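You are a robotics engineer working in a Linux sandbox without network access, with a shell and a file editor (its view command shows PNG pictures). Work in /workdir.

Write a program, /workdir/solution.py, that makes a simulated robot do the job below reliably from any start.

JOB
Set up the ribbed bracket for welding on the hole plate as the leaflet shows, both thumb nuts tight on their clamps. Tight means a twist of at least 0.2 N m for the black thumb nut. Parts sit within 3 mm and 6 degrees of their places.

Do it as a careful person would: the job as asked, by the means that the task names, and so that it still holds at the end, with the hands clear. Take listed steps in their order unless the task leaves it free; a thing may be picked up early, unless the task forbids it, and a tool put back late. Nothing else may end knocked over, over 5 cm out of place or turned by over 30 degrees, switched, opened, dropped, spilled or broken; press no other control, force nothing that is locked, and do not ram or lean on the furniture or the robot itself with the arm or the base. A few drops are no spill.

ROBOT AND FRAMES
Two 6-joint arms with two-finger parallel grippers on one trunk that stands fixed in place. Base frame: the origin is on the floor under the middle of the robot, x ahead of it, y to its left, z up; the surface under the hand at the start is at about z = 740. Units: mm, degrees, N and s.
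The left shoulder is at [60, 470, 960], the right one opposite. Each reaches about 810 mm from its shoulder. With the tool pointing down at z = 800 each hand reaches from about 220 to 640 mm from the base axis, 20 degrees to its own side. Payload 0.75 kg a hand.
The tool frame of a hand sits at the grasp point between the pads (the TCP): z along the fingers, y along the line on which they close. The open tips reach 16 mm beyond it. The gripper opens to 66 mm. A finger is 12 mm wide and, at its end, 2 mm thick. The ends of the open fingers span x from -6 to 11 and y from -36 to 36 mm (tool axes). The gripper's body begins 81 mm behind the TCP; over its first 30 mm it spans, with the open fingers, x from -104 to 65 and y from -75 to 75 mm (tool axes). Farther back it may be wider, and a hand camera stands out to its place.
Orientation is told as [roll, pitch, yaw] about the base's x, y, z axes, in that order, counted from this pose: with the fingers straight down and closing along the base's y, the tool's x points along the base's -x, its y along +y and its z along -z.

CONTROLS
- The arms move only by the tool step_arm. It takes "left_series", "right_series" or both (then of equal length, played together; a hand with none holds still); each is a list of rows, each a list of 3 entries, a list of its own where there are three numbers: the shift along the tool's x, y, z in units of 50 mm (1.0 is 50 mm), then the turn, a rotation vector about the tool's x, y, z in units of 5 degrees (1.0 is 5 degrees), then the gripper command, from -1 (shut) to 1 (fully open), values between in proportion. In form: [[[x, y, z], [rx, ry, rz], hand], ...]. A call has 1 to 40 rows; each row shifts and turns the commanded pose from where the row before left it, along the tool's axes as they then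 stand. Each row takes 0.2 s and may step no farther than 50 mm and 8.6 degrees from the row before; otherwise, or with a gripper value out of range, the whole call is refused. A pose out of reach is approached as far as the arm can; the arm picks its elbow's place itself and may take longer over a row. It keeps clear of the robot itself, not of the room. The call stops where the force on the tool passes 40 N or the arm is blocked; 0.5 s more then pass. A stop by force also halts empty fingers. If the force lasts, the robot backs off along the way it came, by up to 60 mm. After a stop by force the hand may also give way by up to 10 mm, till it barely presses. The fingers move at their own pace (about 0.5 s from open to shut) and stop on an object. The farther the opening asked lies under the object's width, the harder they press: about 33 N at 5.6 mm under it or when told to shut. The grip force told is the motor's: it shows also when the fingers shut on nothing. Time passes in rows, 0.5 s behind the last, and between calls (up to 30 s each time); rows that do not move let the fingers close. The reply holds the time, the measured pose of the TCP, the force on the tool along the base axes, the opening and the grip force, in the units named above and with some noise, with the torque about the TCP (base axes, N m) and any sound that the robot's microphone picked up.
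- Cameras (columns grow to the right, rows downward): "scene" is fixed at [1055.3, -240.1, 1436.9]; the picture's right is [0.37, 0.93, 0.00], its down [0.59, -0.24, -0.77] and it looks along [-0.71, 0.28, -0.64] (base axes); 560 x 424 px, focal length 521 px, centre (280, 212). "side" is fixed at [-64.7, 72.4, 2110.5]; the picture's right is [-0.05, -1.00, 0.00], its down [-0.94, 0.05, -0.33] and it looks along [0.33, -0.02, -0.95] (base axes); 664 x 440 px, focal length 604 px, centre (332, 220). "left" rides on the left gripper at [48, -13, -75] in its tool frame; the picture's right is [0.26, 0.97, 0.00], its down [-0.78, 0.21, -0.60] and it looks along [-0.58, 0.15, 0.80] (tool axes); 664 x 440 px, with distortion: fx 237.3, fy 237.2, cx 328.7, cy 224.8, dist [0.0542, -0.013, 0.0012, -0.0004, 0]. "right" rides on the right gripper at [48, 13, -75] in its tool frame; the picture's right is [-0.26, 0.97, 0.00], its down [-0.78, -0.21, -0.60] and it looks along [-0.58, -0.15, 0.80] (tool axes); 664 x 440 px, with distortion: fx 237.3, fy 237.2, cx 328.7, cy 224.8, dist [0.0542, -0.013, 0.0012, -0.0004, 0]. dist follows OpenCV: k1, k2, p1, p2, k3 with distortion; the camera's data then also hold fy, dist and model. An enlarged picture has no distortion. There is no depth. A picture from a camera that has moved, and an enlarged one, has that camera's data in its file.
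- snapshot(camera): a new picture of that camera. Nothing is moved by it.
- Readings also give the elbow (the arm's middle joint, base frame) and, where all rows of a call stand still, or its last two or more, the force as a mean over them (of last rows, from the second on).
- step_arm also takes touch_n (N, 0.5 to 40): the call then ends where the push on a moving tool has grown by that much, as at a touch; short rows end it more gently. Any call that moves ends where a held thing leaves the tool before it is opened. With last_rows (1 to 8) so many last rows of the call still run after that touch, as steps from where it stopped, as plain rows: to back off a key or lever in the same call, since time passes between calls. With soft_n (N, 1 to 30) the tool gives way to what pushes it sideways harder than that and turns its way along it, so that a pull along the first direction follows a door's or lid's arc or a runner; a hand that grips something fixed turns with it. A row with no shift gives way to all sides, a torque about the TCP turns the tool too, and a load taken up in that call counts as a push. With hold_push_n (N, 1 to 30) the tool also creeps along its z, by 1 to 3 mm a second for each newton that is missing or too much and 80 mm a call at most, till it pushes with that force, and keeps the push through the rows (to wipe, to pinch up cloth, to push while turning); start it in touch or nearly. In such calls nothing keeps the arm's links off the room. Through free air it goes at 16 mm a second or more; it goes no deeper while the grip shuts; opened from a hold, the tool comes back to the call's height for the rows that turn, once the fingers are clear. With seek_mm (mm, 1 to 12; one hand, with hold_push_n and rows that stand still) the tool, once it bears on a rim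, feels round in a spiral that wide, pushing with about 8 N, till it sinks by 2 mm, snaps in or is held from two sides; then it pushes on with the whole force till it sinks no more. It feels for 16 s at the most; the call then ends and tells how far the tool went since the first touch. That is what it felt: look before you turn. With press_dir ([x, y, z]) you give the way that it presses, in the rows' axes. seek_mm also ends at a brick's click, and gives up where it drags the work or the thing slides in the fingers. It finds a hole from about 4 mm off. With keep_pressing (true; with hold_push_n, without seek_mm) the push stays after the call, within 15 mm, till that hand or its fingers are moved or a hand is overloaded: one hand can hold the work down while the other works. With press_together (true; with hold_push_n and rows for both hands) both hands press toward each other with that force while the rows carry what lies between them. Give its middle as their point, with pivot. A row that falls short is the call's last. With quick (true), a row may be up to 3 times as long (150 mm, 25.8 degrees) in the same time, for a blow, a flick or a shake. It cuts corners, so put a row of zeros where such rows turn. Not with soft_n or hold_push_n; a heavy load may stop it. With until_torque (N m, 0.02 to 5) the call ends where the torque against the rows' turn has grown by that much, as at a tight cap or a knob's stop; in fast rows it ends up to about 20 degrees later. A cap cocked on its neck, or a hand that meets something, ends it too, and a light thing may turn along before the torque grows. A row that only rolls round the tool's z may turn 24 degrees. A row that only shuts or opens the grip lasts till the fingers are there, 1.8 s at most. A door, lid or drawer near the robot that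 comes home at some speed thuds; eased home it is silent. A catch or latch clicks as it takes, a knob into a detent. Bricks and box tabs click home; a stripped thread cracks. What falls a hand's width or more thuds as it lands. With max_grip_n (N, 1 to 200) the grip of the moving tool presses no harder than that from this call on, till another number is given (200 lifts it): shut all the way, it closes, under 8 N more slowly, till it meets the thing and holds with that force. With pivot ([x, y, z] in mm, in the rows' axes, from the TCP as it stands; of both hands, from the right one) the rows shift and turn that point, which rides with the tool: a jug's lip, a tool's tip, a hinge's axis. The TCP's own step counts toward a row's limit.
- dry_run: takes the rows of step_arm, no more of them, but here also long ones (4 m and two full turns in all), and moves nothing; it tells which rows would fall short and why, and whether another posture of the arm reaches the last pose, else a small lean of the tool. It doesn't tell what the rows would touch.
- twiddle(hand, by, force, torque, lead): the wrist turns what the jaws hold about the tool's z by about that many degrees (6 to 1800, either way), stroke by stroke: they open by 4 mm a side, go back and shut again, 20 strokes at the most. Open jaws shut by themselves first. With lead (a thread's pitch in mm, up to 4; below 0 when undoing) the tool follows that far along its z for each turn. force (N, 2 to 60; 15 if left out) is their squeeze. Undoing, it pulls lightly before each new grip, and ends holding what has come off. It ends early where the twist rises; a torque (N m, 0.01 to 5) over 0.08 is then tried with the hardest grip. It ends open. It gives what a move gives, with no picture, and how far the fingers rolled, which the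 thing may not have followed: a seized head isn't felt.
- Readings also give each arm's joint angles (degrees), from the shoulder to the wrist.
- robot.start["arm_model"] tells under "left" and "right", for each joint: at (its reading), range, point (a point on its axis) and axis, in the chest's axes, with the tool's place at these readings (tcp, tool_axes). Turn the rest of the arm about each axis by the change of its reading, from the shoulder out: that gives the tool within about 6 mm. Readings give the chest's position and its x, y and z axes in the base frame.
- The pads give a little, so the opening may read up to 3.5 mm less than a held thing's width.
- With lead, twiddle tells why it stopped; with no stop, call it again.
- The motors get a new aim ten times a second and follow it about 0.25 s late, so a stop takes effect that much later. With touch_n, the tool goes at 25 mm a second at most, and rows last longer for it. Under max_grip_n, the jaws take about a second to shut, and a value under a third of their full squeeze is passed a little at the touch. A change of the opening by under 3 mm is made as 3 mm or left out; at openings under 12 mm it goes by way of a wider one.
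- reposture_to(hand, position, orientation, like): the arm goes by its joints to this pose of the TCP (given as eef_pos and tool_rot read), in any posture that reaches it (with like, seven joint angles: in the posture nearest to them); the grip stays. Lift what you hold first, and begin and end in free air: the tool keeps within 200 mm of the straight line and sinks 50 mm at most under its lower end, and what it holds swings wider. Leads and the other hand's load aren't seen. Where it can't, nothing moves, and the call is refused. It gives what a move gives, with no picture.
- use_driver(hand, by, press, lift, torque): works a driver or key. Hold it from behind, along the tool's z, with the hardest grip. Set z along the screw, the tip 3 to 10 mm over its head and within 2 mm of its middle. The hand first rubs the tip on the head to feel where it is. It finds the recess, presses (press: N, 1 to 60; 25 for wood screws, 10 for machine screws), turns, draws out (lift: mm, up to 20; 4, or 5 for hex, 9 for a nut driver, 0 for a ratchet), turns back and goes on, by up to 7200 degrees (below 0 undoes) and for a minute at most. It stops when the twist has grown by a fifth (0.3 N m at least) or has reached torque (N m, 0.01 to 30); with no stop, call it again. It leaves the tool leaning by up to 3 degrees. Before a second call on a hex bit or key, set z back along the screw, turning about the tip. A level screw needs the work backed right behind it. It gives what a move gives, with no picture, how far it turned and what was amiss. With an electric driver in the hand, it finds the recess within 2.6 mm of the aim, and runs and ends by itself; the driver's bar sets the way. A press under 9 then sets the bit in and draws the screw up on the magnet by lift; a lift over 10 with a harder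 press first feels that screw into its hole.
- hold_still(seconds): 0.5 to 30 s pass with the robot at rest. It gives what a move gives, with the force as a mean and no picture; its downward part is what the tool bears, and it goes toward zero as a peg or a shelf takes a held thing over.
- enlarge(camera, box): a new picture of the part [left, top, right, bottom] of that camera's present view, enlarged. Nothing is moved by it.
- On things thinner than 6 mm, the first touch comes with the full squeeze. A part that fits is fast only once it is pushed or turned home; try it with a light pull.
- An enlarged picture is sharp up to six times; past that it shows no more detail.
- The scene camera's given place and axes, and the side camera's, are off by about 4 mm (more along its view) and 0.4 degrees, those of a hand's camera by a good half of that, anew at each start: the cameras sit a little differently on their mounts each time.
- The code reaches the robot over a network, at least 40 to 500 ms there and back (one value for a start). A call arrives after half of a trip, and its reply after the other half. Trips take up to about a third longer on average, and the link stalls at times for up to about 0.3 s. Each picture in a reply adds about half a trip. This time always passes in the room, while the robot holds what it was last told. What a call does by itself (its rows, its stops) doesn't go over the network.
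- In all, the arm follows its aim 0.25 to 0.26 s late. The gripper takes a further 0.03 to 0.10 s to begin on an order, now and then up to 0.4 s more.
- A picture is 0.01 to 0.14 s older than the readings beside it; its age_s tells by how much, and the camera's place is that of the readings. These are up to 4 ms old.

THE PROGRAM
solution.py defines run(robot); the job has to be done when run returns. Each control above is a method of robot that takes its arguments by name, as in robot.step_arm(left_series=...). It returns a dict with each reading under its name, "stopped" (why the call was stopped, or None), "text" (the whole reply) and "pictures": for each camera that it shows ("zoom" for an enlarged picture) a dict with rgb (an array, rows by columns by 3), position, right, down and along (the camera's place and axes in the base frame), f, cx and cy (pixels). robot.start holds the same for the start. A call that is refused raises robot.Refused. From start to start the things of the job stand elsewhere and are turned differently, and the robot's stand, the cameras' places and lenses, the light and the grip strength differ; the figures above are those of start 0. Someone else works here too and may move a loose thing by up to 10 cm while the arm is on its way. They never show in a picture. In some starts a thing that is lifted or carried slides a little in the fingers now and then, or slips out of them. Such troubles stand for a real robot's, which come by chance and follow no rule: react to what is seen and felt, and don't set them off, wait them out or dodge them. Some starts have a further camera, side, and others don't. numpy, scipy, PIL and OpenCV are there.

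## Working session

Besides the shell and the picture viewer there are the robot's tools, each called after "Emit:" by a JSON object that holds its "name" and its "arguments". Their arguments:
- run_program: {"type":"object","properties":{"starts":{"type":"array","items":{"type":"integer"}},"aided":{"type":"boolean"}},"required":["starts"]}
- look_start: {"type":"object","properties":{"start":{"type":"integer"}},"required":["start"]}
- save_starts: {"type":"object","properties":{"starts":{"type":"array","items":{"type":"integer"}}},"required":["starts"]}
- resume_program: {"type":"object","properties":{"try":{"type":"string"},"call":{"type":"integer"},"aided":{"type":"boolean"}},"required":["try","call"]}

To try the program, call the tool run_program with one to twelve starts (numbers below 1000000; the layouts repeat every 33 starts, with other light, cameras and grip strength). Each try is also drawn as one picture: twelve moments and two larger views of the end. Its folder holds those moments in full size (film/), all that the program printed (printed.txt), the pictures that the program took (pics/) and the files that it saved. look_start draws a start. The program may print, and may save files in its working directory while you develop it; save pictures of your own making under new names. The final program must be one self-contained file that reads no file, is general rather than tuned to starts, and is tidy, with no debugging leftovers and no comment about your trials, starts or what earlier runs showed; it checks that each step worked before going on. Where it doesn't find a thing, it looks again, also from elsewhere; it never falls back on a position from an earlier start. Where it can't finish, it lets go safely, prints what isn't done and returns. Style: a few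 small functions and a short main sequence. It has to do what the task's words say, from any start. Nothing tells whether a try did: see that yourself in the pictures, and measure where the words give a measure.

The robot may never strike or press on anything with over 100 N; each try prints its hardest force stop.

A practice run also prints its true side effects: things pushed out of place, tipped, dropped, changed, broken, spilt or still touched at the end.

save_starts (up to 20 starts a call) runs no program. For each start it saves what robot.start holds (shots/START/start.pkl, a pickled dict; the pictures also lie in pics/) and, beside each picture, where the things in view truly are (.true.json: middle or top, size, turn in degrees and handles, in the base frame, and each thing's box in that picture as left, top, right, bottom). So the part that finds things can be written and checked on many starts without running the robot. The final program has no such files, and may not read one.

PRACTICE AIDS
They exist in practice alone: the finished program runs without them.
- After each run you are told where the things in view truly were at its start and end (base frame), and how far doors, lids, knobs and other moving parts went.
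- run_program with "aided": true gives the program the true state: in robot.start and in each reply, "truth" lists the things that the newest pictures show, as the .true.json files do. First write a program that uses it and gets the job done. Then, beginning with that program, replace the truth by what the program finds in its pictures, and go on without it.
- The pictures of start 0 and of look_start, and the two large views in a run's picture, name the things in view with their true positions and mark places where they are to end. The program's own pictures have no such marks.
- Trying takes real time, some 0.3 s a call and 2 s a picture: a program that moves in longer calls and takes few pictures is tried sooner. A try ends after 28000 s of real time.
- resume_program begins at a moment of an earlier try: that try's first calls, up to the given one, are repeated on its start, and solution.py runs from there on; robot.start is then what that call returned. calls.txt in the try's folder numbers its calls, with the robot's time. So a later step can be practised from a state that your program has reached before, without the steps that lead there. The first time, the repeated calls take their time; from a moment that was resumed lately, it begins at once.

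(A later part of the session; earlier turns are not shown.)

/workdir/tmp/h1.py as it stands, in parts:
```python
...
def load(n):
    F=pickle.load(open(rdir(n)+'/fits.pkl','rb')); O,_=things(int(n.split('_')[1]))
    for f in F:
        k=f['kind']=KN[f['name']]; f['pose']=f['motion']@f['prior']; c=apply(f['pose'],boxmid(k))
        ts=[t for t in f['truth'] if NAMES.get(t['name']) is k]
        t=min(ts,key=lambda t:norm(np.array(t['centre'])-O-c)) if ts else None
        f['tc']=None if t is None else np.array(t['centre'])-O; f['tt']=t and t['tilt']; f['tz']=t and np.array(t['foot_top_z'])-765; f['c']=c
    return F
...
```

View /workdir/runs/036_start102/film.png

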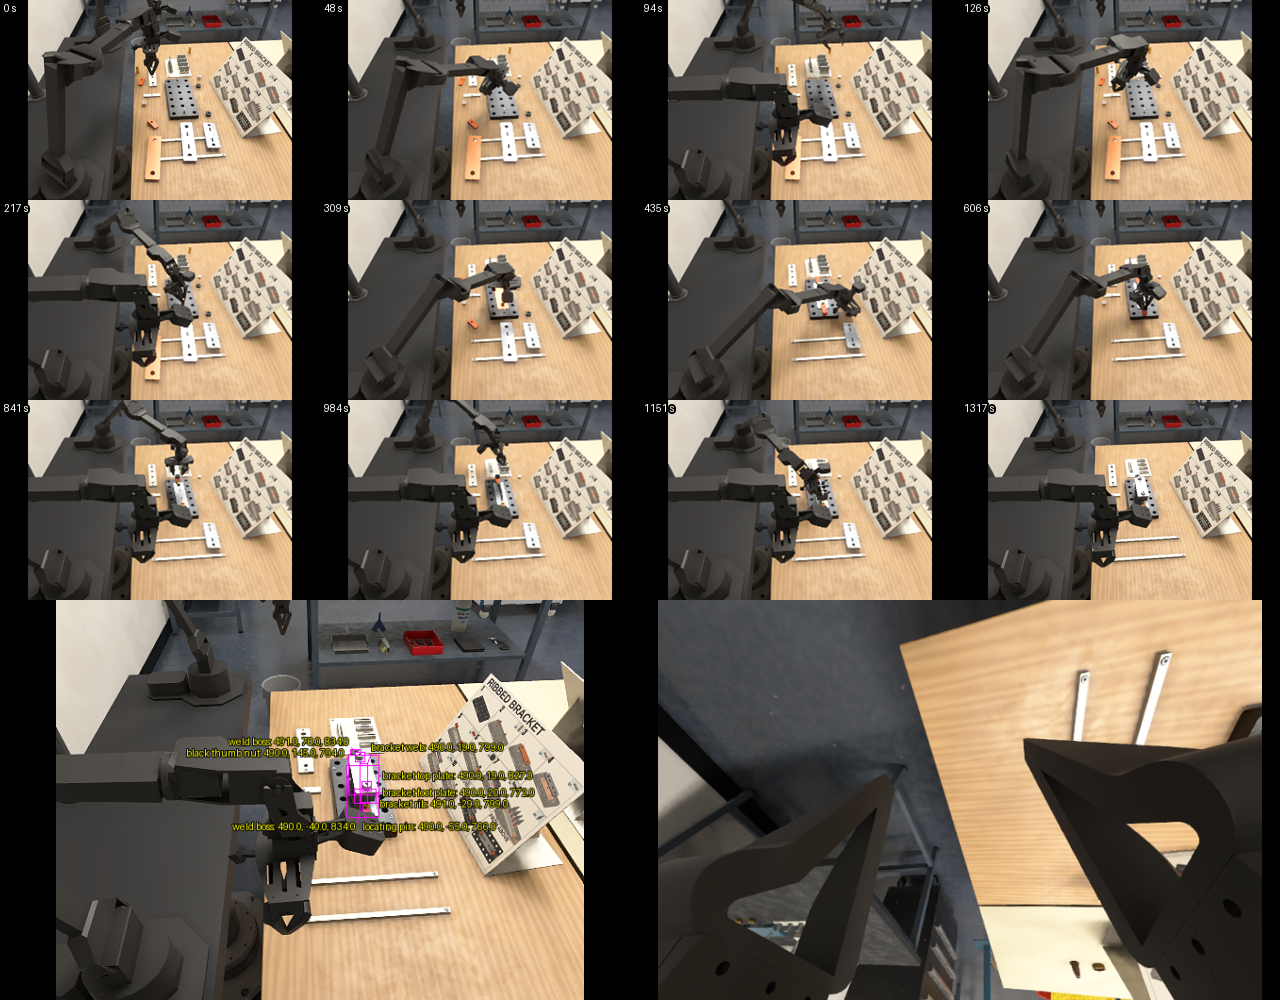

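```bash
cd /workdir; cat > tmp/nutcalls.py <<'EOF'
import sys,glob,json,numpy as np
d=sys.argv[1]; st=np.array(eval(sys.argv[2]))
calls=[l.split() for l in open(d+'/calls.txt') if l[0].isdigit()]
enl=[c for c in calls if c[3]=='enlarge']
pics=sorted(glob.glob(d+'/pics/*_zoom.png'))
print(len(enl),len(pics))
for c,p in zip(enl,pics):
    j=json.load(open(p[:-4]+'.json'))
    pos=np.array(j['position']); 
    for s in (-125,125):
        nut=np.r_[st[0],st[1]+s,800]
        r=np.linalg.norm(pos-nut)
        if r<110: print(c[0],c[1],p.split('/')[-1],s,round(r),(pos-nut).round(), np.round(j['along'],2))
EOF
python3 tmp/nutcalls.py runs/036_start96 "(440,70)"; sed -n 1,400p src/d_arm.py
```

```text
147 147
86 207.0 108_zoom.png -125 102 [-60.  14.  82.] [ 0.71  0.43 -0.56]
88 208.7 110_zoom.png -125 96 [-62.  13.  72.] [ 0.71  0.43 -0.57]
97 220.4 120_zoom.png -125 107 [-61.  11.  86.] [ 0.71  0.45 -0.55]
112 244.7 137_zoom.png 125 108 [-58. -30.  86.] [ 0.69 -0.26 -0.68]
187 367.7 219_zoom.png -125 103 [  8.  -9. 102.] [-0.12  0.27 -0.95]
209 402.4 242_zoom.png 125 105 [-10.  69.  78.] [ 0.13 -0.87 -0.48]
212 405.4 245_zoom.png 125 98 [-9. 71. 67.] [ 0.12 -0.87 -0.48]
224 426.8 258_zoom.png -125 70 [ 34. -32.  53.] [ 0.83  0.27 -0.49]
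230 434.6 265_zoom.png -125 65 [ 36. -30.  46.] [ 0.84  0.27 -0.48]
232 437.7 267_zoom.png -125 109 [-50. -56.  79.] [ 0.56  0.65 -0.52]
234 439.7 269_zoom.png -125 103 [-53. -56.  69.] [ 0.56  0.64 -0.52]
239 447.6 274_zoom.png -125 102 [-56.  55.  65.] [ 0.68 -0.6  -0.43]
245 462.1 281_zoom.png -125 102 [-56.  55.  65.] [ 0.68 -0.6  -0.43]
262 488.0 299_zoom.png -125 101 [-48.  49.  74.] [ 0.61 -0.56 -0.56]
268 502.1 305_zoom.png -125 99 [-48.  47.  72.] [ 0.61 -0.56 -0.56]
274 516.1 312_zoom.png -125 98 [-48.  48.  72.] [ 0.61 -0.56 -0.56]
280 530.2 318_zoom.png -125 99 [-48.  48.  71.] [ 0.61 -0.57 -0.56]
286 544.4 325_zoom.png -125 99 [-49.  47.  72.] [ 0.61 -0.56 -0.56]
292 558.5 331_zoom.png -125 98 [-49.  48.  71.] [ 0.62 -0.56 -0.56]
298 572.7 338_zoom.png -125 98 [-47.  48.  71.] [ 0.61 -0.56 -0.56]
307 590.8 347_zoom.png -125 97 [-47.  47.  70.] [ 0.61 -0.56 -0.56]
316 608.9 357_zoom.png -125 96 [-50.  48.  67.] [ 0.61 -0.56 -0.56]
325 626.9 366_zoom.png -125 96 [-48.  48.  68.] [ 0.61 -0.56 -0.56]
334 645.0 376_zoom.png -125 96 [-48.  48.  68.] [ 0.61 -0.56 -0.56]
343 663.1 385_zoom.png -125 95 [-51.  47.  65.] [ 0.63 -0.54 -0.56]
371 717.6 415_zoom.png 125 109 [ -4. -30. 105.] [ 0.1   0.41 -0.91]
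378 732.0 422_zoom.png 125 101 [31.  0. 96.] [-0.46 -0.01 -0.89]
391 753.7 436_zoom.png 125 101 [47.  1. 90.] [-0.6  -0.03 -0.8 ]
399 777.8 444_zoom.png 125 100 [48.  1. 88.] [-0.6  -0.03 -0.8 ]
407 801.9 453_zoom.png 125 99 [48.  1. 87.] [-0.6  -0.03 -0.8 ]
415 826.0 461_zoom.png 125 97 [48.  1. 85.] [-0.6  -0.03 -0.8 ]
429 859.2 476_zoom.png 125 97 [48.  1. 84.] [-0.6  -0.03 -0.8 ]
443 892.2 491_zoom.png 125 96 [48.  3. 83.] [-0.61 -0.05 -0.79]
452 913.0 500_zoom.png 125 95 [-43. -20.  82.] [ 0.55  0.23 -0.8 ]
630 1199.8 683_zoom.png 125 106 [58. 21. 86.] [ 0.45  0.39 -0.81]
635 1206.5 689_zoom.png 125 98 [60. 20. 75.] [ 0.44  0.39 -0.81]


# ---------------------------------------------------------------- the arms

UPPER_ARM, FOREARM = 305.8, 300.0
AXES, LINKS = (2, 1, 1, 0, 1, 0), (0, 0, UPPER_ARM, FOREARM, 0, 0)
HAND = frame([[0, 0, 1], [0, 1, 0], [-1, 0, 0]], (199.8, 0, 0))
JOINT_LOW, JOINT_HIGH = np.array([-110, -150, 19, -135, 11, -162]), np.array([110, -9.5, 152, 135, 119, 162])
JOINT_EASE = np.array([10, 10, 40, 50, 22, 30])
PARKED = np.array([0.0, -100, 105, 0, 85, 0])
MASSES = [(1, 200, 0.8), (2, 170, 0.7), (5, 80, 0.8)]  # link, mm along it, kg
BALLS = np.array([(1, x, 0, 0, 55) for x in range(60, 310, 60)] + [(2, x, 0, 0, 42) for x in range(50, 301, 50)]
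                 + [(6, 0, 0, -2, 37), (6, 0, 0, -150, 48), (6, -75, 0, -112, 46)]
                 + [(6, 0, y, z, 42) for y in (-36, 36) for z in (-48, -90)])  # link, place on it, radius
SAG = np.array([0, 0.15, 0.135, 0.9, 0.5, 0])  # degrees per N m of the arm's own weight
GIVE = np.array([1.3, 0.28, 0.15, 1.0, 1.0, 5.5])  # degrees per N m of load
FRICTION = np.array([0.14, 0.15, 0.33, 0.12, 0.13, 0.07])  # degrees by which a joint trails
FRICTION_RISE = np.array([0, 0.09, 0, 0, 0, 0])  # more of them per N m
MODEL_DOUBT = np.r_[8, 8, 8, 0.15, 0.15, 0.6, [2.0] * 6, 0, 0.05, 0.08, 0.15, 0.15, 0, 2, 2, 2, 0.4, 0.4, 0.4]
LOCAL_DOUBT = np.r_[[0.4] * 3, [0.12] * 3]


def chain(q):
    """The frames of the six joints and of the tool, from the shoulder."""
    frames = [SAME]
    for axis, link, degrees in zip(AXES, LINKS, np.moveaxis(q, -1, 0)):
        frames.append(frames[-1] @ shift(link, 0, 0) @ turn(axis, degrees))
    return np.stack([*frames[1:], frames[-1] @ HAND], -3)


def joints_for(tool):
    """The inverse of chain; out of reach the elbow comes out straight."""
    wrist = tool @ inv(HAND)
    x, y, z = np.moveaxis(wrist[..., :3, 3], -1, 0)
    reach = np.sqrt(x * x + y * y + z * z).clip(10, UPPER_ARM + FOREARM - 0.01)
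    lift = np.arctan2(z, np.hypot(x, y)) + np.arccos((UPPER_ARM ** 2 + reach ** 2 - FOREARM ** 2) / (2 * UPPER_ARM * reach))
    bend = np.arccos((reach ** 2 - UPPER_ARM ** 2 - FOREARM ** 2) / (2 * UPPER_ARM * FOREARM))
    waist = np.arctan2(y, x)
    m = turn(1, np.degrees(lift - bend)) @ turn(2, -np.degrees(waist)) @ wrist
    return np.degrees(np.stack([waist, -lift, bend, np.arctan2(m[..., 1, 0], -m[..., 2, 0]),
                                np.arccos(m[..., 0, 0].clip(-1, 1)), np.arctan2(m[..., 0, 1], m[..., 0, 2])], -1))


def torques(q, load):
    """Gravity's torques on the joints in N m: of the arm's own weight, and of a load in kg at the tool."""
    frames = chain(q)
    levers = np.stack([np.cross(UP, frames[..., k, :3, axis]) for k, axis in enumerate(AXES)], -2) * -0.00981

    def weight_at(link, along):
        point = frames[..., link, :3, 3] + along * frames[..., link, :3, 0]
        return ((point[..., None, :] - frames[..., :6, :3, 3]) * levers).sum(-1) * (np.arange(6) <= link)
    return sum(kg * weight_at(link, along) for link, along, kg in MASSES), load * weight_at(6, 0)


def strain(q):
    """How awkward a posture is: 0 at ease, endless beyond the joints' useful range."""
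    room = np.minimum(q - JOINT_LOW, JOINT_HIGH - q)
    return np.where((room < 0).any(-1), np.inf, 3 * (ramp(-room, -JOINT_EASE, 0) ** 2).sum(-1))


def within_range(q):
    """Postures cut back to the joints' range; an arm that is too straight keeps its aim."""
    missing = (JOINT_LOW[2] - 2 - q[..., 2:3]).clip(0)
    return (q + missing * [0, -0.5, 1, 0, -0.5, 0]).clip(JOINT_LOW - 2, JOINT_HIGH + 2)


def stairs(start, path, straight):
    """A path in pieces such that, where the elbow is straighter than given, it waits while the shoulder rises.

    If it bent at the same time, the friction of the two joints would read as a blow on the tool.
    """
    steps = np.diff(path, axis=0, prepend=[start])
    hard, pieces = (steps[:, 1] < -0.01) & (steps[:, 2] > 0.01) & (path[:, 2] < straight), []
    for rows in np.split(np.arange(len(path)), np.flatnonzero(np.diff(hard)) + 1):
        piece, before = path[rows], path[rows[0]] - steps[rows[0]]
        if hard[rows[0]]:
            pieces.append(piece + np.outer(piece[:, 2] - before[2], [0, 0, -1, 0, np.cos(np.radians(before[3])), 0]))
            piece = paced(np.array([pieces[-1][-1], piece[-1]]), 20)
        pieces.append(piece)
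    return pieces


def paced(path, pace):
    """A path of the joints cut into rows of at most pace mm, with a gentle start and stop."""
    tools = chain(path)[:, 6]
    steps = inv(tools[:-1]) @ tools[1:]
    rows = np.maximum(norm(steps[:, :3, 3], axis=1) / pace, norm(rotvec(steps[:, :3, :3]), axis=1) / 7.5)
    lengths = np.r_[0, np.cumsum(rows + 1e-9)]
    count = min(int(lengths[-1]) + 3, int(3 * lengths[-1]) + 1)
    speeds = np.minimum(np.minimum(np.arange(count), np.arange(count)[::-1]) + 1, 3)
    return np.stack([np.interp(np.cumsum(speeds) / speeds.sum() * lengths[-1], lengths, joint) for joint in path.T], 1)


def between(start, end, shares):
    step = gap(start, end)
    return np.array([frame(rot(share * step[3:]) @ start[:3, :3], start[:3, 3] + share * step[:3]) for share in shares])


class Arm:
    """One arm: a model of where its tool truly is, and a controller that allows for its sag and friction."""

    def __init__(self, robot, name):
        self.robot, self.name, self.side = robot, name, 1 if name == "left" else -1
        self.shoulder = shift(60, 470 * self.side, 960)
        self.base = shift(-500, 0, -765)
        self.command = self.part = self.grasp = self.hold = self.first_hold = self.other = None
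        self.errors, self.covariance = np.zeros(30), np.diag(np.r_[MODEL_DOUBT, LOCAL_DOUBT] ** 2)
        self.trim, self.opening, self.load = np.zeros(6), OPEN, 0.0
        self.read(robot.start)
        self.checked_at, self.in_step = self.q, False
        self.mount = self.told_mount = inv(self.reading) @ camera_pose(robot.start["pictures"][name])

    def call(self, control, **arguments):
        """Use one of the robot's controls and take both arms' readings from the reply."""
        try:
            reply = getattr(self.robot, control)(**arguments)
        except self.robot.Refused as refusal:
            raise Mishap(f"the {self.name} arm refused a move: {refusal}")
        self.read(reply)
        self.other.read(reply)
        short = "out of reach" in reply["text"]
        if reply["stopped"] or short:
            self.command = self.shoulder @ chain(self.q - SAG * torques(self.q, 0)[0])[6]
            self.trim, self.in_step = np.zeros(6), False
        for arm in (self, self.other):
            if arm.part and arm.width < arm.grasp.width / 2 - 0.5:
                part = arm.forget_part()
                part.lose()
                raise Mishap(f"the {part.kind.name} slipped out of the fingers")
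        if short:
            raise Mishap(f"the {self.name} arm cannot reach there")
        if reply["stopped"]:
            hard = any(int(force) > 44 for force in re.findall(r"(\d+) N", reply["stopped"]))
            raise (Mishap if hard else Halt)(f"the {self.name} arm was {reply['stopped']}")

    def take_part(self, part, hold):
        self.part, self.hold, self.first_hold = part, hold, hold

    def forget_part(self):
        """Note that the held part is now on its own, where the hand has it."""
        part, self.part, self.load = self.part, None, 0.0
        part.pose = self.pose @ self.hold
        return part

    def read(self, reply):
        axes = Rotation.from_euler("xyz", reply[self.name + "_tool_rot"], degrees=True).as_matrix()
        self.reading = frame(axes, reply[self.name + "_eef_pos"]) @ DOWN
        self.q = joints_for(inv(self.shoulder) @ self.reading)
        self.width, self.force = reply[self.name + "_gripper_width"], np.array(reply[self.name + "_contact_force"])
        self.twist = reply[self.name + "_torque"][2]

    def bends(self, q, errors):
        return errors[6:12] + errors[12:18] * sum(torques(q, self.load))

    def frames(self, q, errors=None):
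        """Where the joints and the tool truly are at these readings."""
        errors = self.errors if errors is None else errors
        frames = motion(errors[:6]) @ self.base @ self.shoulder @ chain(q + self.bends(q, errors))
        frames[..., 6, :, :] = frames[..., 6, :, :] @ motion(errors[18:24] + errors[24:])
        return frames

    @property
    def pose(self):
        return self.frames(self.q)[6]

    def solve(self, tool):
        """The readings at which the tool truly has this pose."""
        errors = self.errors
        true = joints_for(inv(motion(errors[:6]) @ self.base @ self.shoulder) @ tool @ inv(motion(errors[18:24] + errors[24:])))
        q = true - self.bends(true - errors[6:12], errors)
        return np.where(true[..., 2:3] < 5, true, q)

    def stretch(self, spot):
        """How far a spot is from the shoulder."""
        return norm((self.base @ self.shoulder)[:3, 3] - spot)

    def balls(self, q):
        """Centres and radii of balls that cover the arm and what it holds."""
        held = apply(self.hold, thinned(self.part.kind.shape.corners, 16)) if self.part else []
        balls = np.vstack([BALLS, *((6, *point, 12) for point in held)])
        frames = self.frames(q)[..., balls[:, 0].astype(int), :3, :]
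        return (frames @ np.c_[balls[:, 1:4], np.ones(len(balls))][..., None])[..., 0], balls[:, 4]

    def blocks(self):
        """Sets of corners that cover the gripper and the forearm."""
        pose, cube = self.pose, 36 * np.array(list(itertools.product((-1, 1), repeat=3)))
        return ([apply(pose, corners + [0, side * self.width / 2, 0]) for corners, side in BLOCKS]
                + [centre + cube for centre in self.balls(self.q)[0][:11]])

    def picture(self, points):
        return picture_of(self.robot, self.name, self.pose @ self.mount, points)

    def find_fingertips(self):
        """Learn how the camera truly sits on the hand, from its own open fingertips."""
        tips = Fingertips()
        view = View(self.picture(apply(self.pose, tips.edges[:, :3] * 1.2)), self.told_mount)
        found = fit(view, [(tips, SAME)], self.told_mount[:3, 3], doubt(2.5, 0.25))
        note("fingertips", self.name, found, view, [(tips, SAME)])  #D
        self.mount = inv(found.motion) @ self.told_mount
        return found.score > 0.6

    def sighting(self, errors, camera):
        """The step by which the world would seem moved, seen from the camera's pose, if the model had these errors."""
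        return gap(SAME, camera @ inv(self.frames(self.q, errors)[6] @ self.mount))

    def sighting_rates(self, errors, camera):
        here = self.sighting(errors, camera)
        return np.array([self.sighting(errors + nudge, camera) - here for nudge in np.eye(30) * 0.01]).T / 0.01

    def register(self, view, bodies, others=(), least=0.4):
        """Fit the known bodies in the view; if they are there, correct the view's pose and the arm's model."""
        fade = np.r_[np.ones(24), [np.exp(-norm(self.q - self.checked_at) / 25)] * 6]
        start, covariance = self.errors * fade, self.covariance * np.outer(fade, fade)
        covariance[24:, 24:] += np.diag(LOCAL_DOUBT ** 2 * (1.1 - fade[24:] ** 2))
        rates = self.sighting_rates(start, view.pose)
        spread = 1.5 * np.linalg.cholesky(rates @ covariance @ rates.T)
        found = fit(view, bodies, np.zeros(3), spread, others)
        note("register", self.name, found, view, bodies, others)  #D
        if found.score < least or found.count < 60:
            return False
        errors, noise = start, spread @ inv(found.weight) @ spread.T
        for _ in range(3):
            rates = self.sighting_rates(errors, view.pose)
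            gain = covariance @ rates.T @ inv(rates @ covariance @ rates.T + noise)
            errors = start + gain @ (spread @ found.step - self.sighting(errors, view.pose) + rates @ (errors - start))
        self.errors, self.covariance, self.checked_at = errors, covariance - gain @ rates @ covariance, self.q
        view.pose = inv(found.motion) @ view.pose
        return True

    def reposture(self, q):
        """Go to a posture through free air; after that the commanded pose is known, unless the move was stopped."""
        self.command, self.trim, self.in_step = self.shoulder @ chain(self.neutral(q))[6], np.zeros(6), True
        angles = Rotation.from_matrix((self.command @ DOWN)[:3, :3]).as_euler("xyz", degrees=True)
        like = np.insert(q * [-self.side, 1, 1, -self.side, 1, -self.side] + [0, 78.8, 11.2, 0, 0, 0], 2, 0)
        with suppress(Halt):
            self.call("reposture_to", hand=self.name, position=self.command[:3, 3].tolist(), orientation=angles.tolist(), like=like.tolist())

    def neutral(self, q, press=0.0):
        """The order that balances the arm at q, pressing down with so many newtons."""
        own, load = torques(q, self.load - press / 9.81)
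        return q - SAG * own - GIVE * load

    def order(self, aims):
        """Send the arm through these joint orders, a row each."""
        rows, grip = [], float(2 * self.opening / OPEN - 1)
        for aim in self.shoulder @ chain(np.array(aims))[:, 6]:
            aim = motion(self.trim, aim[:3, 3]) @ aim
            step = gap(SAME, inv(self.command) @ aim)
            for pose in between(self.command, aim, np.linspace(0, 1, int(max(norm(step[:3]) / 49, norm(step[3:]) / 8.5)) + 2)[1:]):
                step, self.command = gap(SAME, inv(self.command) @ pose), pose
                rows.append([(step[:3] / 50).tolist(), (step[3:] / 5).tolist(), grip])
        for first in range(0, len(rows), 40):
            self.call("step_arm", **{self.name + "_series": rows[first:first + 40]})

    def stirred(self, path):
        """For each joint, how surely it has to move to follow a path."""
        return np.tanh((abs(path - self.q).max(0) / 0.1) ** 3)

    def lead(self, path, press=0.0):
        """Lead the joints along a path, ahead of them by their friction.

        While the shoulder raises a load, an idle elbow leans into its friction the same way, or the load would read far too large.
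        """
        ways = np.tanh(np.diff(path, axis=0, prepend=[self.q]) / 0.02)
        ways[-1] = np.tanh((path[-1] - (path[-4] if len(path) > 3 else self.q)) / 0.02)
        friction = FRICTION + FRICTION_RISE * abs(sum(torques(path, self.load)))
        ways *= self.stirred(path)
        if self.load > 0.15:
            ways[(ways[:, 1] < -0.5) & (ways[:, 2] < 0.5) & (path[:, 2] < 55), 2] = -1.2 if self.in_step else -2.2
        aims = self.neutral(path, press) + friction * ways
        self.order([*aims, aims[-1]])

    def climb(self, pieces, press):
        """Go along the pieces of a path; a shoulder that has fallen short in one of them does not strain on in the next."""
        asked = self.q[1]
        for piece in pieces:
            owed, asked = (piece[:, 1] > asked - 0.01) & (piece[:, 1] < self.q[1]), piece[-1, 1]
            piece[owed, 1] = self.q[1]
            self.lead(piece, press)

    def learn(self, aim, stirred):
        """Trim later orders by a share of what the joints that moved through free air have missed their aim by."""
        miss = (aim - self.q).clip(-2, 2)
        step = (miss - (0.6 if self.in_step else 0.3) * miss.clip(-1, 1)) * stirred
        self.trim = self.trim + gap(*chain(np.array([self.q, self.q + step]))[:, 6])

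    def follow(self, path, free=True, press=0.0):
        """Go along a path of the joints, more gently after a stop; in free air, learn from where they land."""
        before = self.q  #D
        stirred = self.stirred(path)
        for stops in range(4):
            try:
                self.climb(stairs(self.q, path, 44 + 15 * stops), press)
                break
            except Halt:
                if stops == 3:
                    raise
                path = paced(np.vstack([self.q, path[norm(path - self.q, axis=1).argmin():]]), 15 - 5 * stops)
        trace(self, before, path, free)  #D
        if free:
            self.learn(path[-1], stirred)

    def line(self, start, end):
        return self.solve(between(start, end, np.linspace(0, 1, 12)))

    def move(self, tool, pace=30.0, free=True, press=0.0):
        """Move the tool in a straight line."""
        path = self.line(self.pose, tool)
        if abs(path - path.clip(JOINT_LOW, JOINT_HIGH)).max() > 6:
            raise Mishap(f"the {self.name} arm cannot reach there")
        self.follow(paced(path, pace), free, press)

    def settle(self, tool, points, sideways, upward, free=True):
        """Nudge the tool till the points on it are that near their places; tells the miss as a share of that."""
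        for tries_left in (3, 2, 1, 0):
            misses = abs(apply(tool, points) - apply(self.pose, points))
            miss = max(norm(misses[:, :2], axis=1).max() / sideways, misses[:, 2].max() / upward)
            note("settle", self.name, tries_left, miss, gap(self.pose, tool))  #D
            if miss < 1 or not tries_left:
                return miss
            self.move(tool, 10, free)

    def relax(self):
        """Stay, with no more push on the joints than bears the arm and its load."""
        self.order([self.neutral(self.q)])

    def grip(self, opening):
        """Set the opening, and wait till the fingers are there or have met something."""
        self.opening, before = opening, self.width
        for _ in range(3):
            with suppress(Halt):
                if abs(self.width - opening) > 2:
                    self.call("step_arm", **{self.name + "_series": [[[0, 0, 0], [0, 0, 0], float(2 * opening / OPEN - 1)]]})
                if abs(self.width - before) > 1:
                    return
```

```bash
cd /workdir; cmp solution.py tmp/solution_v12.py && cmp solution.py runs/036_start96/solution.py && echo same; sed -n 445,458p runs/036_start96/calls.txt
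cat > solution.py <<'EOF'
def nuts(robot):
    reply = robot.snapshot(camera="left")
    print("   nuts:", [t for t in reply.get("truth", []) if "nut" in str(t)])


def run(robot):
    print({k: robot.start[k] for k in ("left_eef_pos", "left_tool_rot", "left_gripper_width", "left_joint angles")})
    nuts(robot)
    for torque in (0.2, 0.25, 0.3, 0.4, 0.6):
        try:
            reply = robot.twiddle(hand="left", by=40, force=30, torque=torque)
            print("torque", torque, "->", reply["stopped"], "|", reply["text"][:900])
        except robot.Refused as refusal:
            print("refused", refusal)
        nuts(robot)
EOF
```

```text
same
445 902.9 s step_arm
446 903.9 s step_arm
447 906.3 s step_arm
448 908.7 s step_arm
449 911.1 s step_arm
450 912.0 s step_arm
451 913.0 s step_arm
452 913.0 s enlarge
453 915.4 s step_arm
454 916.6 s step_arm
455 917.4 s reposture_to
456 921.3 s step_arm
457 921.4 s enlarge
458 923.2 s step_arm
```

Emit:
{"name": "resume_program", "arguments": {"try": "036_start96", "call": 452, "aided": true}}

```text
start 96: the program ran to its end; ended at 962 s after 11 calls; force stops 0; side effects: none; picture: runs/037_start96/film.png
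truly, at the start (base frame, mm): copper backing plate middle [275.0, -244.0, 752.0], turned -91.0 degrees; bracket foot plate middle [428.0, -272.0, 752.0], turned -95.0 degrees; bracket top plate middle [546.0, -179.0, 752.0], turned -106.0 degrees; bracket web middle [420.0, 360.0, 775.0], turned -90.0 degrees; bracket rib middle [498.0, 426.0, 770.0], turned 0.0 degrees; bracket rib middle [498.0, 382.0, 770.0], turned 0.0 degrees; bracket rib middle [498.0, 338.0, 770.0], turned 0.0 degrees; bracket rib middle [498.0, 294.0, 770.0], turned 0.0 degrees; locating pin middle [565.0, 156.0, 766.0], turned 65.0 degrees; weld boss middle [535.0, 246.0, 750.0], turned 145.0 degrees; strap clamp middle [345.0, 357.0, 747.0], turned -72.0 degrees; locating pin middle [257.0, 25.0, 766.0], turned 172.0 degrees; weld boss middle [247.0, -38.0, 750.0], turned -36.0 degrees; strap clamp middle [227.0, 322.0, 747.0], turned 138.0 degrees; black thumb nut middle [330.0, 12.0, 748.0], turned 88.0 degrees; black thumb nut middle [549.0, -64.0, 748.0], turned -122.0 degrees
truly, at the end (base frame, mm): copper backing plate middle [440.0, 70.0, 767.0], turned 90.0 degrees; bracket foot plate middle [440.0, 70.0, 772.0], turned 90.0 degrees; bracket top plate middle [546.0, -179.0, 752.0], turned -106.0 degrees; bracket web middle [420.0, 360.0, 775.0], turned -90.0 degrees; bracket rib middle [498.0, 426.0, 770.0], turned 0.0 degrees; bracket rib middle [498.0, 382.0, 770.0], turned 0.0 degrees; bracket rib middle [498.0, 338.0, 770.0], turned 0.0 degrees; bracket rib middle [498.0, 294.0, 770.0], turned 0.0 degrees; locating pin middle [440.0, 145.0, 766.0], turned 66.0 degrees; weld boss middle [535.0, 246.0, 750.0], turned 145.0 degrees; strap clamp middle [440.0, 185.0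, 775.0], turned 89.0 degrees; locating pin middle [440.0, -5.0, 766.0], turned 157.0 degrees; weld boss middle [247.0, -38.0, 750.0], turned -36.0 degrees; strap clamp middle [440.0, -46.0, 775.0], turned -90.0 degrees; black thumb nut middle [440.0, 195.0, 794.0], turned -64.0 degrees; black thumb nut middle [440.0, -55.0, 794.0], turned 115.0 degrees
ut', 'centre': [440.0, 195.0, 794.0], 'size': [27.0, 27.0, 16.0], 'yaw': -63.0, 'tilt': 0, 'foot_top_z': [786.0, 802.0]}, {'name': 'black thumb nut', 'centre': [440.0, -55.0, 794.0], 'size': [27.0, 27.0, 16.0], 'yaw': 115.0, 'tilt': 0, 'foot_top_z': [786.0, 802.0]}]
torque 0.4 -> None | t: 955.7
left_eef_pos: [439.9, 194.7, 808.1]
left_tool_rot: [-1.1, -0.3, -112.8]
left_contact_force: [0.5, -0.2, 0.3]
left_mean force: [0.0, 0.37, 0.66]
left_torque: [0.27, 0.2, -0.08]
left_gripper_width: 41.4
left_finger_force: 0.1
left_joint angles: [35.7, 35.1, 0.0, 88.0, 0.6, 58.0, -77.5]
left_elbow: [239.9, 341.0, 1171.1]
right_eef_pos: [305.3, -471.1, 1036.1]
right_tool_rot: [0.1, 0.2, -0.2]
right_contact_force: [0.8, 0.4, 0.6]
right_mean force: [0.04, 0.23, 0.13]
right_torque: [-0.02, -0.01, -0.01]
right_gripper_width: 40.7
right_finger_force: 0.1
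right_joint angles: [-0.3, -21.2, 0.0, 116.0, 0.1, 85.4, -0.2]
right_elbow: [7.0, -470.0, 1260.8]
chest position: [0.2, -0.2, 960.1]
chest axes: [[1.0, 0.0, 0.0], [0.0, 1.0, 0.0], [0.0, 0.0, 1.0]]
fingers rolled: 40.0
strokes: 1
   nuts: [{'name': 'black thumb nut', 'centre': [440.0, 195.0, 794.0], 'size': [27.0, 27.0, 16.0], 'yaw': -64.0, 'tilt': 0, 'foot_top_z': [786.0, 802.0]}, {'name': 'black thumb nut', 'centre': [440.0, -55.0, 794.0], 'size': [27.0, 27.0, 16.0], 'yaw': 115.0, 'tilt': 0, 'foot_top_z': [786.0, 802.0]}]
torque 0.6 -> None | t: 962.0
left_eef_pos: [441.8, 193.7, 808.5]
left_tool_rot: [-0.4, -0.6, -152.7]
left_contact_force: [-1.4, 0.8, -0.8]
left_mean force: [-0.56, 0.88, -1.37]
left_torque: [-0.11, -0.27, -0.02]
left_gripper_width: 41.4
left_finger_force: 0.1
left_joint angles: [35.7, 35.2, 0.0, 87.7, 0.4, 57.7, -117.3]
left_elbow: [239.9, 341.0, 1171.1]
right_eef_pos: [305.3, -471.1, 1036.1]
right_tool_rot: [0.1, 0.2, -0.2]
right_contact_force: [-0.3, -0.2, 0.3]
right_mean force: [0.13, -0.09, -0.01]
right_torque: [0.02, -0.01, -0.01]
right_gripper_width: 40.7
right_finger_force: 0.0
right_joint angles: [-0.3, -21.2, 0.0, 116.0, 0.1, 85.4, -0.2]
right_elbow: [7.0, -470.0, 1260.8]
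chest position: [0.2, -0.2, 960.1]
chest axes: [[1.0, 0.0, 0.0], [0.0, 1.0, 0.0], [0.0, 0.0, 1.0]]
fingers rolled: 40.0
strokes: 1
   nuts: [{'name': 'black thumb nut', 'centre': [440.0, 195.0, 794.0], 'size': [27.0, 27.0, 16.0], 'yaw': -64.0, 'tilt': 0, 'foot_top_z': [786.0, 802.0]}, {'name': 'black thumb nut', 'centre': [440.0, -55.0, 794.0], 'size': [27.0, 27.0, 16.0], 'yaw': 115.0, 'tilt': 0, 'foot_top_z': [786.0, 802.0]}]
```

```bash
cd /workdir; cp solution.py tmp/nut_probe.py; cp tmp/solution_v12.py solution.py; d=$(ls -dt runs/* | head -1); echo $d; cat $d/printed.txt
```

```text
runs/037_start96
{'left_eef_pos': [442.8, 194.8, 807.7], 'left_tool_rot': [0.0, 0.2, 8.0], 'left_gripper_width': 40.7, 'left_joint angles': [35.6, 35.0, 0.0, 88.1, 0.2, 57.0, 43.5]}
   nuts: [{'name': 'black thumb nut', 'centre': [440.0, 195.0, 794.0], 'size': [27.0, 27.0, 16.0], 'yaw': -63.0, 'tilt': 0, 'foot_top_z': [786.0, 802.0]}, {'name': 'black thumb nut', 'centre': [440.0, -55.0, 794.0], 'size': [27.0, 27.0, 16.0], 'yaw': 115.0, 'tilt': 0, 'foot_top_z': [786.0, 802.0]}]
torque 0.2 -> the twist at the wrist rose to the torque asked for | t: 924.9
left_eef_pos: [440.7, 193.7, 808.0]
left_tool_rot: [-0.1, 0.6, -26.0]
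left_contact_force: [3.7, -2.0, -0.1]
left_mean force: [1.87, -1.4, -0.3]
left_torque: [0.09, 0.22, 0.01]
left_gripper_width: 41.4
left_finger_force: 0.0
left_joint angles: [35.9, 35.0, 0.0, 88.1, 0.2, 57.5, 9.8]
left_elbow: [239.2, 341.1, 1172.0]
right_eef_pos: [305.3, -471.1, 1036.1]
right_tool_rot: [0.1, 0.2, -0.2]
right_contact_force: [-0.1, 0.2, 0.0]
right_mean force: [-0.27, 0.17, -0.1]
right_torque: [-0.01, 0.0, -0.01]
right_gripper_width: 40.7
right_finger_force: 0.1
right_joint angles: [-0.3, -21.2, 0.0, 116.0, 0.1, 85.4, -0.2]
right_elbow: [7.0, -470.0, 1260.8]
chest position: [0.2, -0.2, 960.1]
chest axes: [[1.0, 0.0, 0.0], [0.0, 1.0, 0.0], [0.0, 0.0, 1.0]]
fingers rolled: 7.0
strokes: 2
stopped: the twist at the wrist rose to the torque asked for
   nuts: [{'name': 'black thumb nut', 'centre': [440.0, 195.0, 794.0], 'size': [27.0, 27.0, 16.0], 'yaw': -63.0, 'tilt': 0, 'foot_top_z': [786.0, 802.0]}, {'name': 'black thumb nut', 'centre': [440.0, -55.0, 794.0], 'size': [27.0, 27.0, 16.0], 'yaw': 115.0, 'tilt': 0, 'foot_top_z': [786.0, 802.0]}]
torque 0.25 -> the twist at the wrist rose to the torque asked for | t: 937.6
left_eef_pos: [440.8, 193.4, 807.9]
left_tool_rot: [-0.3, 0.4, -63.7]
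left_contact_force: [6.2, -4.2, 0.8]
left_mean force: [3.79, -2.46, -0.11]
left_torque: [0.1, 0.3, 0.04]
left_gripper_width: 41.4
left_finger_force: 0.0
left_joint angles: [35.9, 35.0, 0.0, 88.1, 0.1, 57.4, -27.9]
left_elbow: [239.1, 340.0, 1172.0]
right_eef_pos: [305.3, -471.1, 1036.1]
right_tool_rot: [0.1, 0.2, -0.2]
right_contact_force: [0.1, 0.1, -0.2]
right_mean force: [-0.09, 0.04, -0.03]
right_torque: [0.02, 0.02, -0.01]
right_gripper_width: 40.7
right_finger_force: 0.0
right_joint angles: [-0.3, -21.2, 0.0, 116.0, 0.1, 85.4, -0.2]
right_elbow: [7.0, -470.0, 1260.8]
chest position: [0.2, -0.2, 960.1]
chest axes: [[1.0, 0.0, 0.0], [0.0, 1.0, 0.0], [0.0, 0.0, 1.0]]
fingers rolled: 11.0
strokes: 2
stopped: the twist at the wrist rose to the torque asked for
   nuts: [{'name': 'black thumb nut', 'centre': [440.0, 195.0, 794.0], 'size': [27.0, 27.0, 16.0], 'yaw': -63.0, 'tilt': 0, 'foot_top_z': [786.0, 802.0]}, {'name': 'black thumb nut', 'centre': [440.0, -55.0, 794.0], 'size': [27.0, 27.0, 16.0], 'yaw': 115.0, 'tilt': 0, 'foot_top_z': [786.0, 802.0]}]
torque 0.3 -> the twist at the wrist rose to the torque asked for | t: 949.5
left_eef_pos: [439.8, 194.2, 808.2]
left_tool_rot: [-0.9, 0.6, -73.0]
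left_contact_force: [-3.7, 2.2, -0.4]
left_mean force: [-1.97, 1.21, -0.77]
left_torque: [-0.26, -0.18, 0.09]
left_gripper_width: 41.4
left_finger_force: 0.1
left_joint angles: [35.8, 35.1, 0.0, 87.9, 0.3, 58.1, -37.4]
left_elbow: [239.0, 340.2, 1171.0]
right_eef_pos: [305.3, -471.1, 1036.1]
right_tool_rot: [0.1, 0.2, -0.2]
right_contact_force: [0.3, 0.2, -0.1]
right_mean force: [0.11, 0.04, -0.11]
right_torque: [-0.03, -0.02, 0.01]
right_gripper_width: 40.7
right_finger_force: 0.1
right_joint angles: [-0.3, -21.2, 0.0, 116.0, 0.1, 85.4, -0.2]
right_elbow: [7.0, -470.0, 1260.8]
chest position: [0.2, -0.2, 960.1]
chest axes: [[1.0, 0.0, 0.0], [0.0, 1.0, 0.0], [0.0, 0.0, 1.0]]
fingers rolled: 9.0
strokes: 2
stopped: the twist at the wrist rose to the torque asked for
   nuts: [{'name': 'black thumb nut', 'centre': [440.0, 195.0, 794.0], 'size': [27.0, 27.0, 16.0], 'yaw': -63.0, 'tilt': 0, 'foot_top_z': [786.0, 802.0]}, {'name': 'black thumb nut', 'centre': [440.0, -55.0, 794.0], 'size': [27.0, 27.0, 16.0], 'yaw': 115.0, 'tilt': 0, 'foot_top_z': [786.0, 802.0]}]
torque 0.4 -> None | t: 955.7
left_eef_pos: [439.9, 194.7, 808.1]
left_tool_rot: [-1.1, -0.3, -112.8]
left_contact_force: [0.5, -0.2, 0.3]
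left_mean force: [0.0, 0.37, 0.66]
left_torque: [0.27, 0.2, -0.08]
left_gripper_width: 41.4
left_finger_force: 0.1
left_joint angles: [35.7, 35.1, 0.0, 88.0, 0.6, 58.0, -77.5]
left_elbow: [239.9, 341.0, 1171.1]
right_eef_pos: [305.3, -471.1, 1036.1]
right_tool_rot: [0.1, 0.2, -0.2]
right_contact_force: [0.8, 0.4, 0.6]
right_mean force: [0.04, 0.23, 0.13]
right_torque: [-0.02, -0.01, -0.01]
right_gripper_width: 40.7
right_finger_force: 0.1
right_joint angles: [-0.3, -21.2, 0.0, 116.0, 0.1, 85.4, -0.2]
right_elbow: [7.0, -470.0, 1260.8]
chest position: [0.2, -0.2, 960.1]
chest axes: [[1.0, 0.0, 0.0], [0.0, 1.0, 0.0], [0.0, 0.0, 1.0]]
fingers rolled: 40.0
strokes: 1
   nuts: [{'name': 'black thumb nut', 'centre': [440.0, 195.0, 794.0], 'size': [27.0, 27.0, 16.0], 'yaw': -64.0, 'tilt': 0, 'foot_top_z': [786.0, 802.0]}, {'name': 'black thumb nut', 'centre': [440.0, -55.0, 794.0], 'size': [27.0, 27.0, 16.0], 'yaw': 115.0, 'tilt': 0, 'foot_top_z': [786.0, 802.0]}]
torque 0.6 -> None | t: 962.0
left_eef_pos: [441.8, 193.7, 808.5]
left_tool_rot: [-0.4, -0.6, -152.7]
left_contact_force: [-1.4, 0.8, -0.8]
left_mean force: [-0.56, 0.88, -1.37]
left_torque: [-0.11, -0.27, -0.02]
left_gripper_width: 41.4
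left_finger_force: 0.1
left_joint angles: [35.7, 35.2, 0.0, 87.7, 0.4, 57.7, -117.3]
left_elbow: [239.9, 341.0, 1171.1]
right_eef_pos: [305.3, -471.1, 1036.1]
right_tool_rot: [0.1, 0.2, -0.2]
right_contact_force: [-0.3, -0.2, 0.3]
right_mean force: [0.13, -0.09, -0.01]
right_torque: [0.02, -0.01, -0.01]
right_gripper_width: 40.7
right_finger_force: 0.0
right_joint angles: [-0.3, -21.2, 0.0, 116.0, 0.1, 85.4, -0.2]
right_elbow: [7.0, -470.0, 1260.8]
chest position: [0.2, -0.2, 960.1]
chest axes: [[1.0, 0.0, 0.0], [0.0, 1.0, 0.0], [0.0, 0.0, 1.0]]
fingers rolled: 40.0
strokes: 1
   nuts: [{'name': 'black thumb nut', 'centre': [440.0, 195.0, 794.0], 'size': [27.0, 27.0, 16.0], 'yaw': -64.0, 'tilt': 0, 'foot_top_z': [786.0, 802.0]}, {'name': 'black thumb nut', 'centre': [440.0, -55.0, 794.0], 'size': [27.0, 27.0, 16.0], 'yaw': 115.0, 'tilt': 0, 'foot_top_z': [786.0, 802.0]}]
```

```bash
cd /workdir; ls runs/036_start96/pics | grep -E "^38[3-6]_" ; cat runs/036_start96/pics/384_right.json 2>/dev/null; echo; cat runs/036_start96/pics/385_zoom.json; echo; cat runs/036_start96/pics/000_right.json; echo; python3 - <<'EOF'
import json,glob,numpy as np
def pose(p):
    j=json.load(open(p)); return np.c_[j['right'],j['down'],j['along']],np.array(j['position'])
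Rm=np.c_[[-0.26,0.97,0],[-0.78,-0.21,-0.60],[-0.58,-0.15,0.80]]; pm=np.array([48,13,-75])
for p in sorted(glob.glob('runs/036_start96/pics/3[6-8]?_right.json')):
    R,t=pose(p); T=R@np.linalg.inv(Rm); print(p[-14:],(t-T@pm).round(1),T[:,2].round(2),T[:,1].round(2))
EOF
```

```text
385_zoom.json
385_zoom.png

{"position": [388.9, -7.9, 865.0], "right": [0.6819, 0.7287, 0.0626], "down": [0.3707, -0.4181, 0.8293], "along": [0.6305, -0.5424, -0.5552], "f": 355.1, "cx": 341.4, "cy": 325.6, "age_s": 0.053}
{"position": [293.5, -73.0, 1044.6], "right": [0.2519, 0.9677, -0.0144], "down": [0.781, -0.1945, 0.5934], "along": [0.5715, -0.1607, -0.8048], "f": 237.3, "cx": 328.7, "cy": 224.8, "fy": 237.2, "dist": [0.0542, -0.013, 0.0012, -0.0004, 0], "model": "radial", "age_s": 0.039}
```

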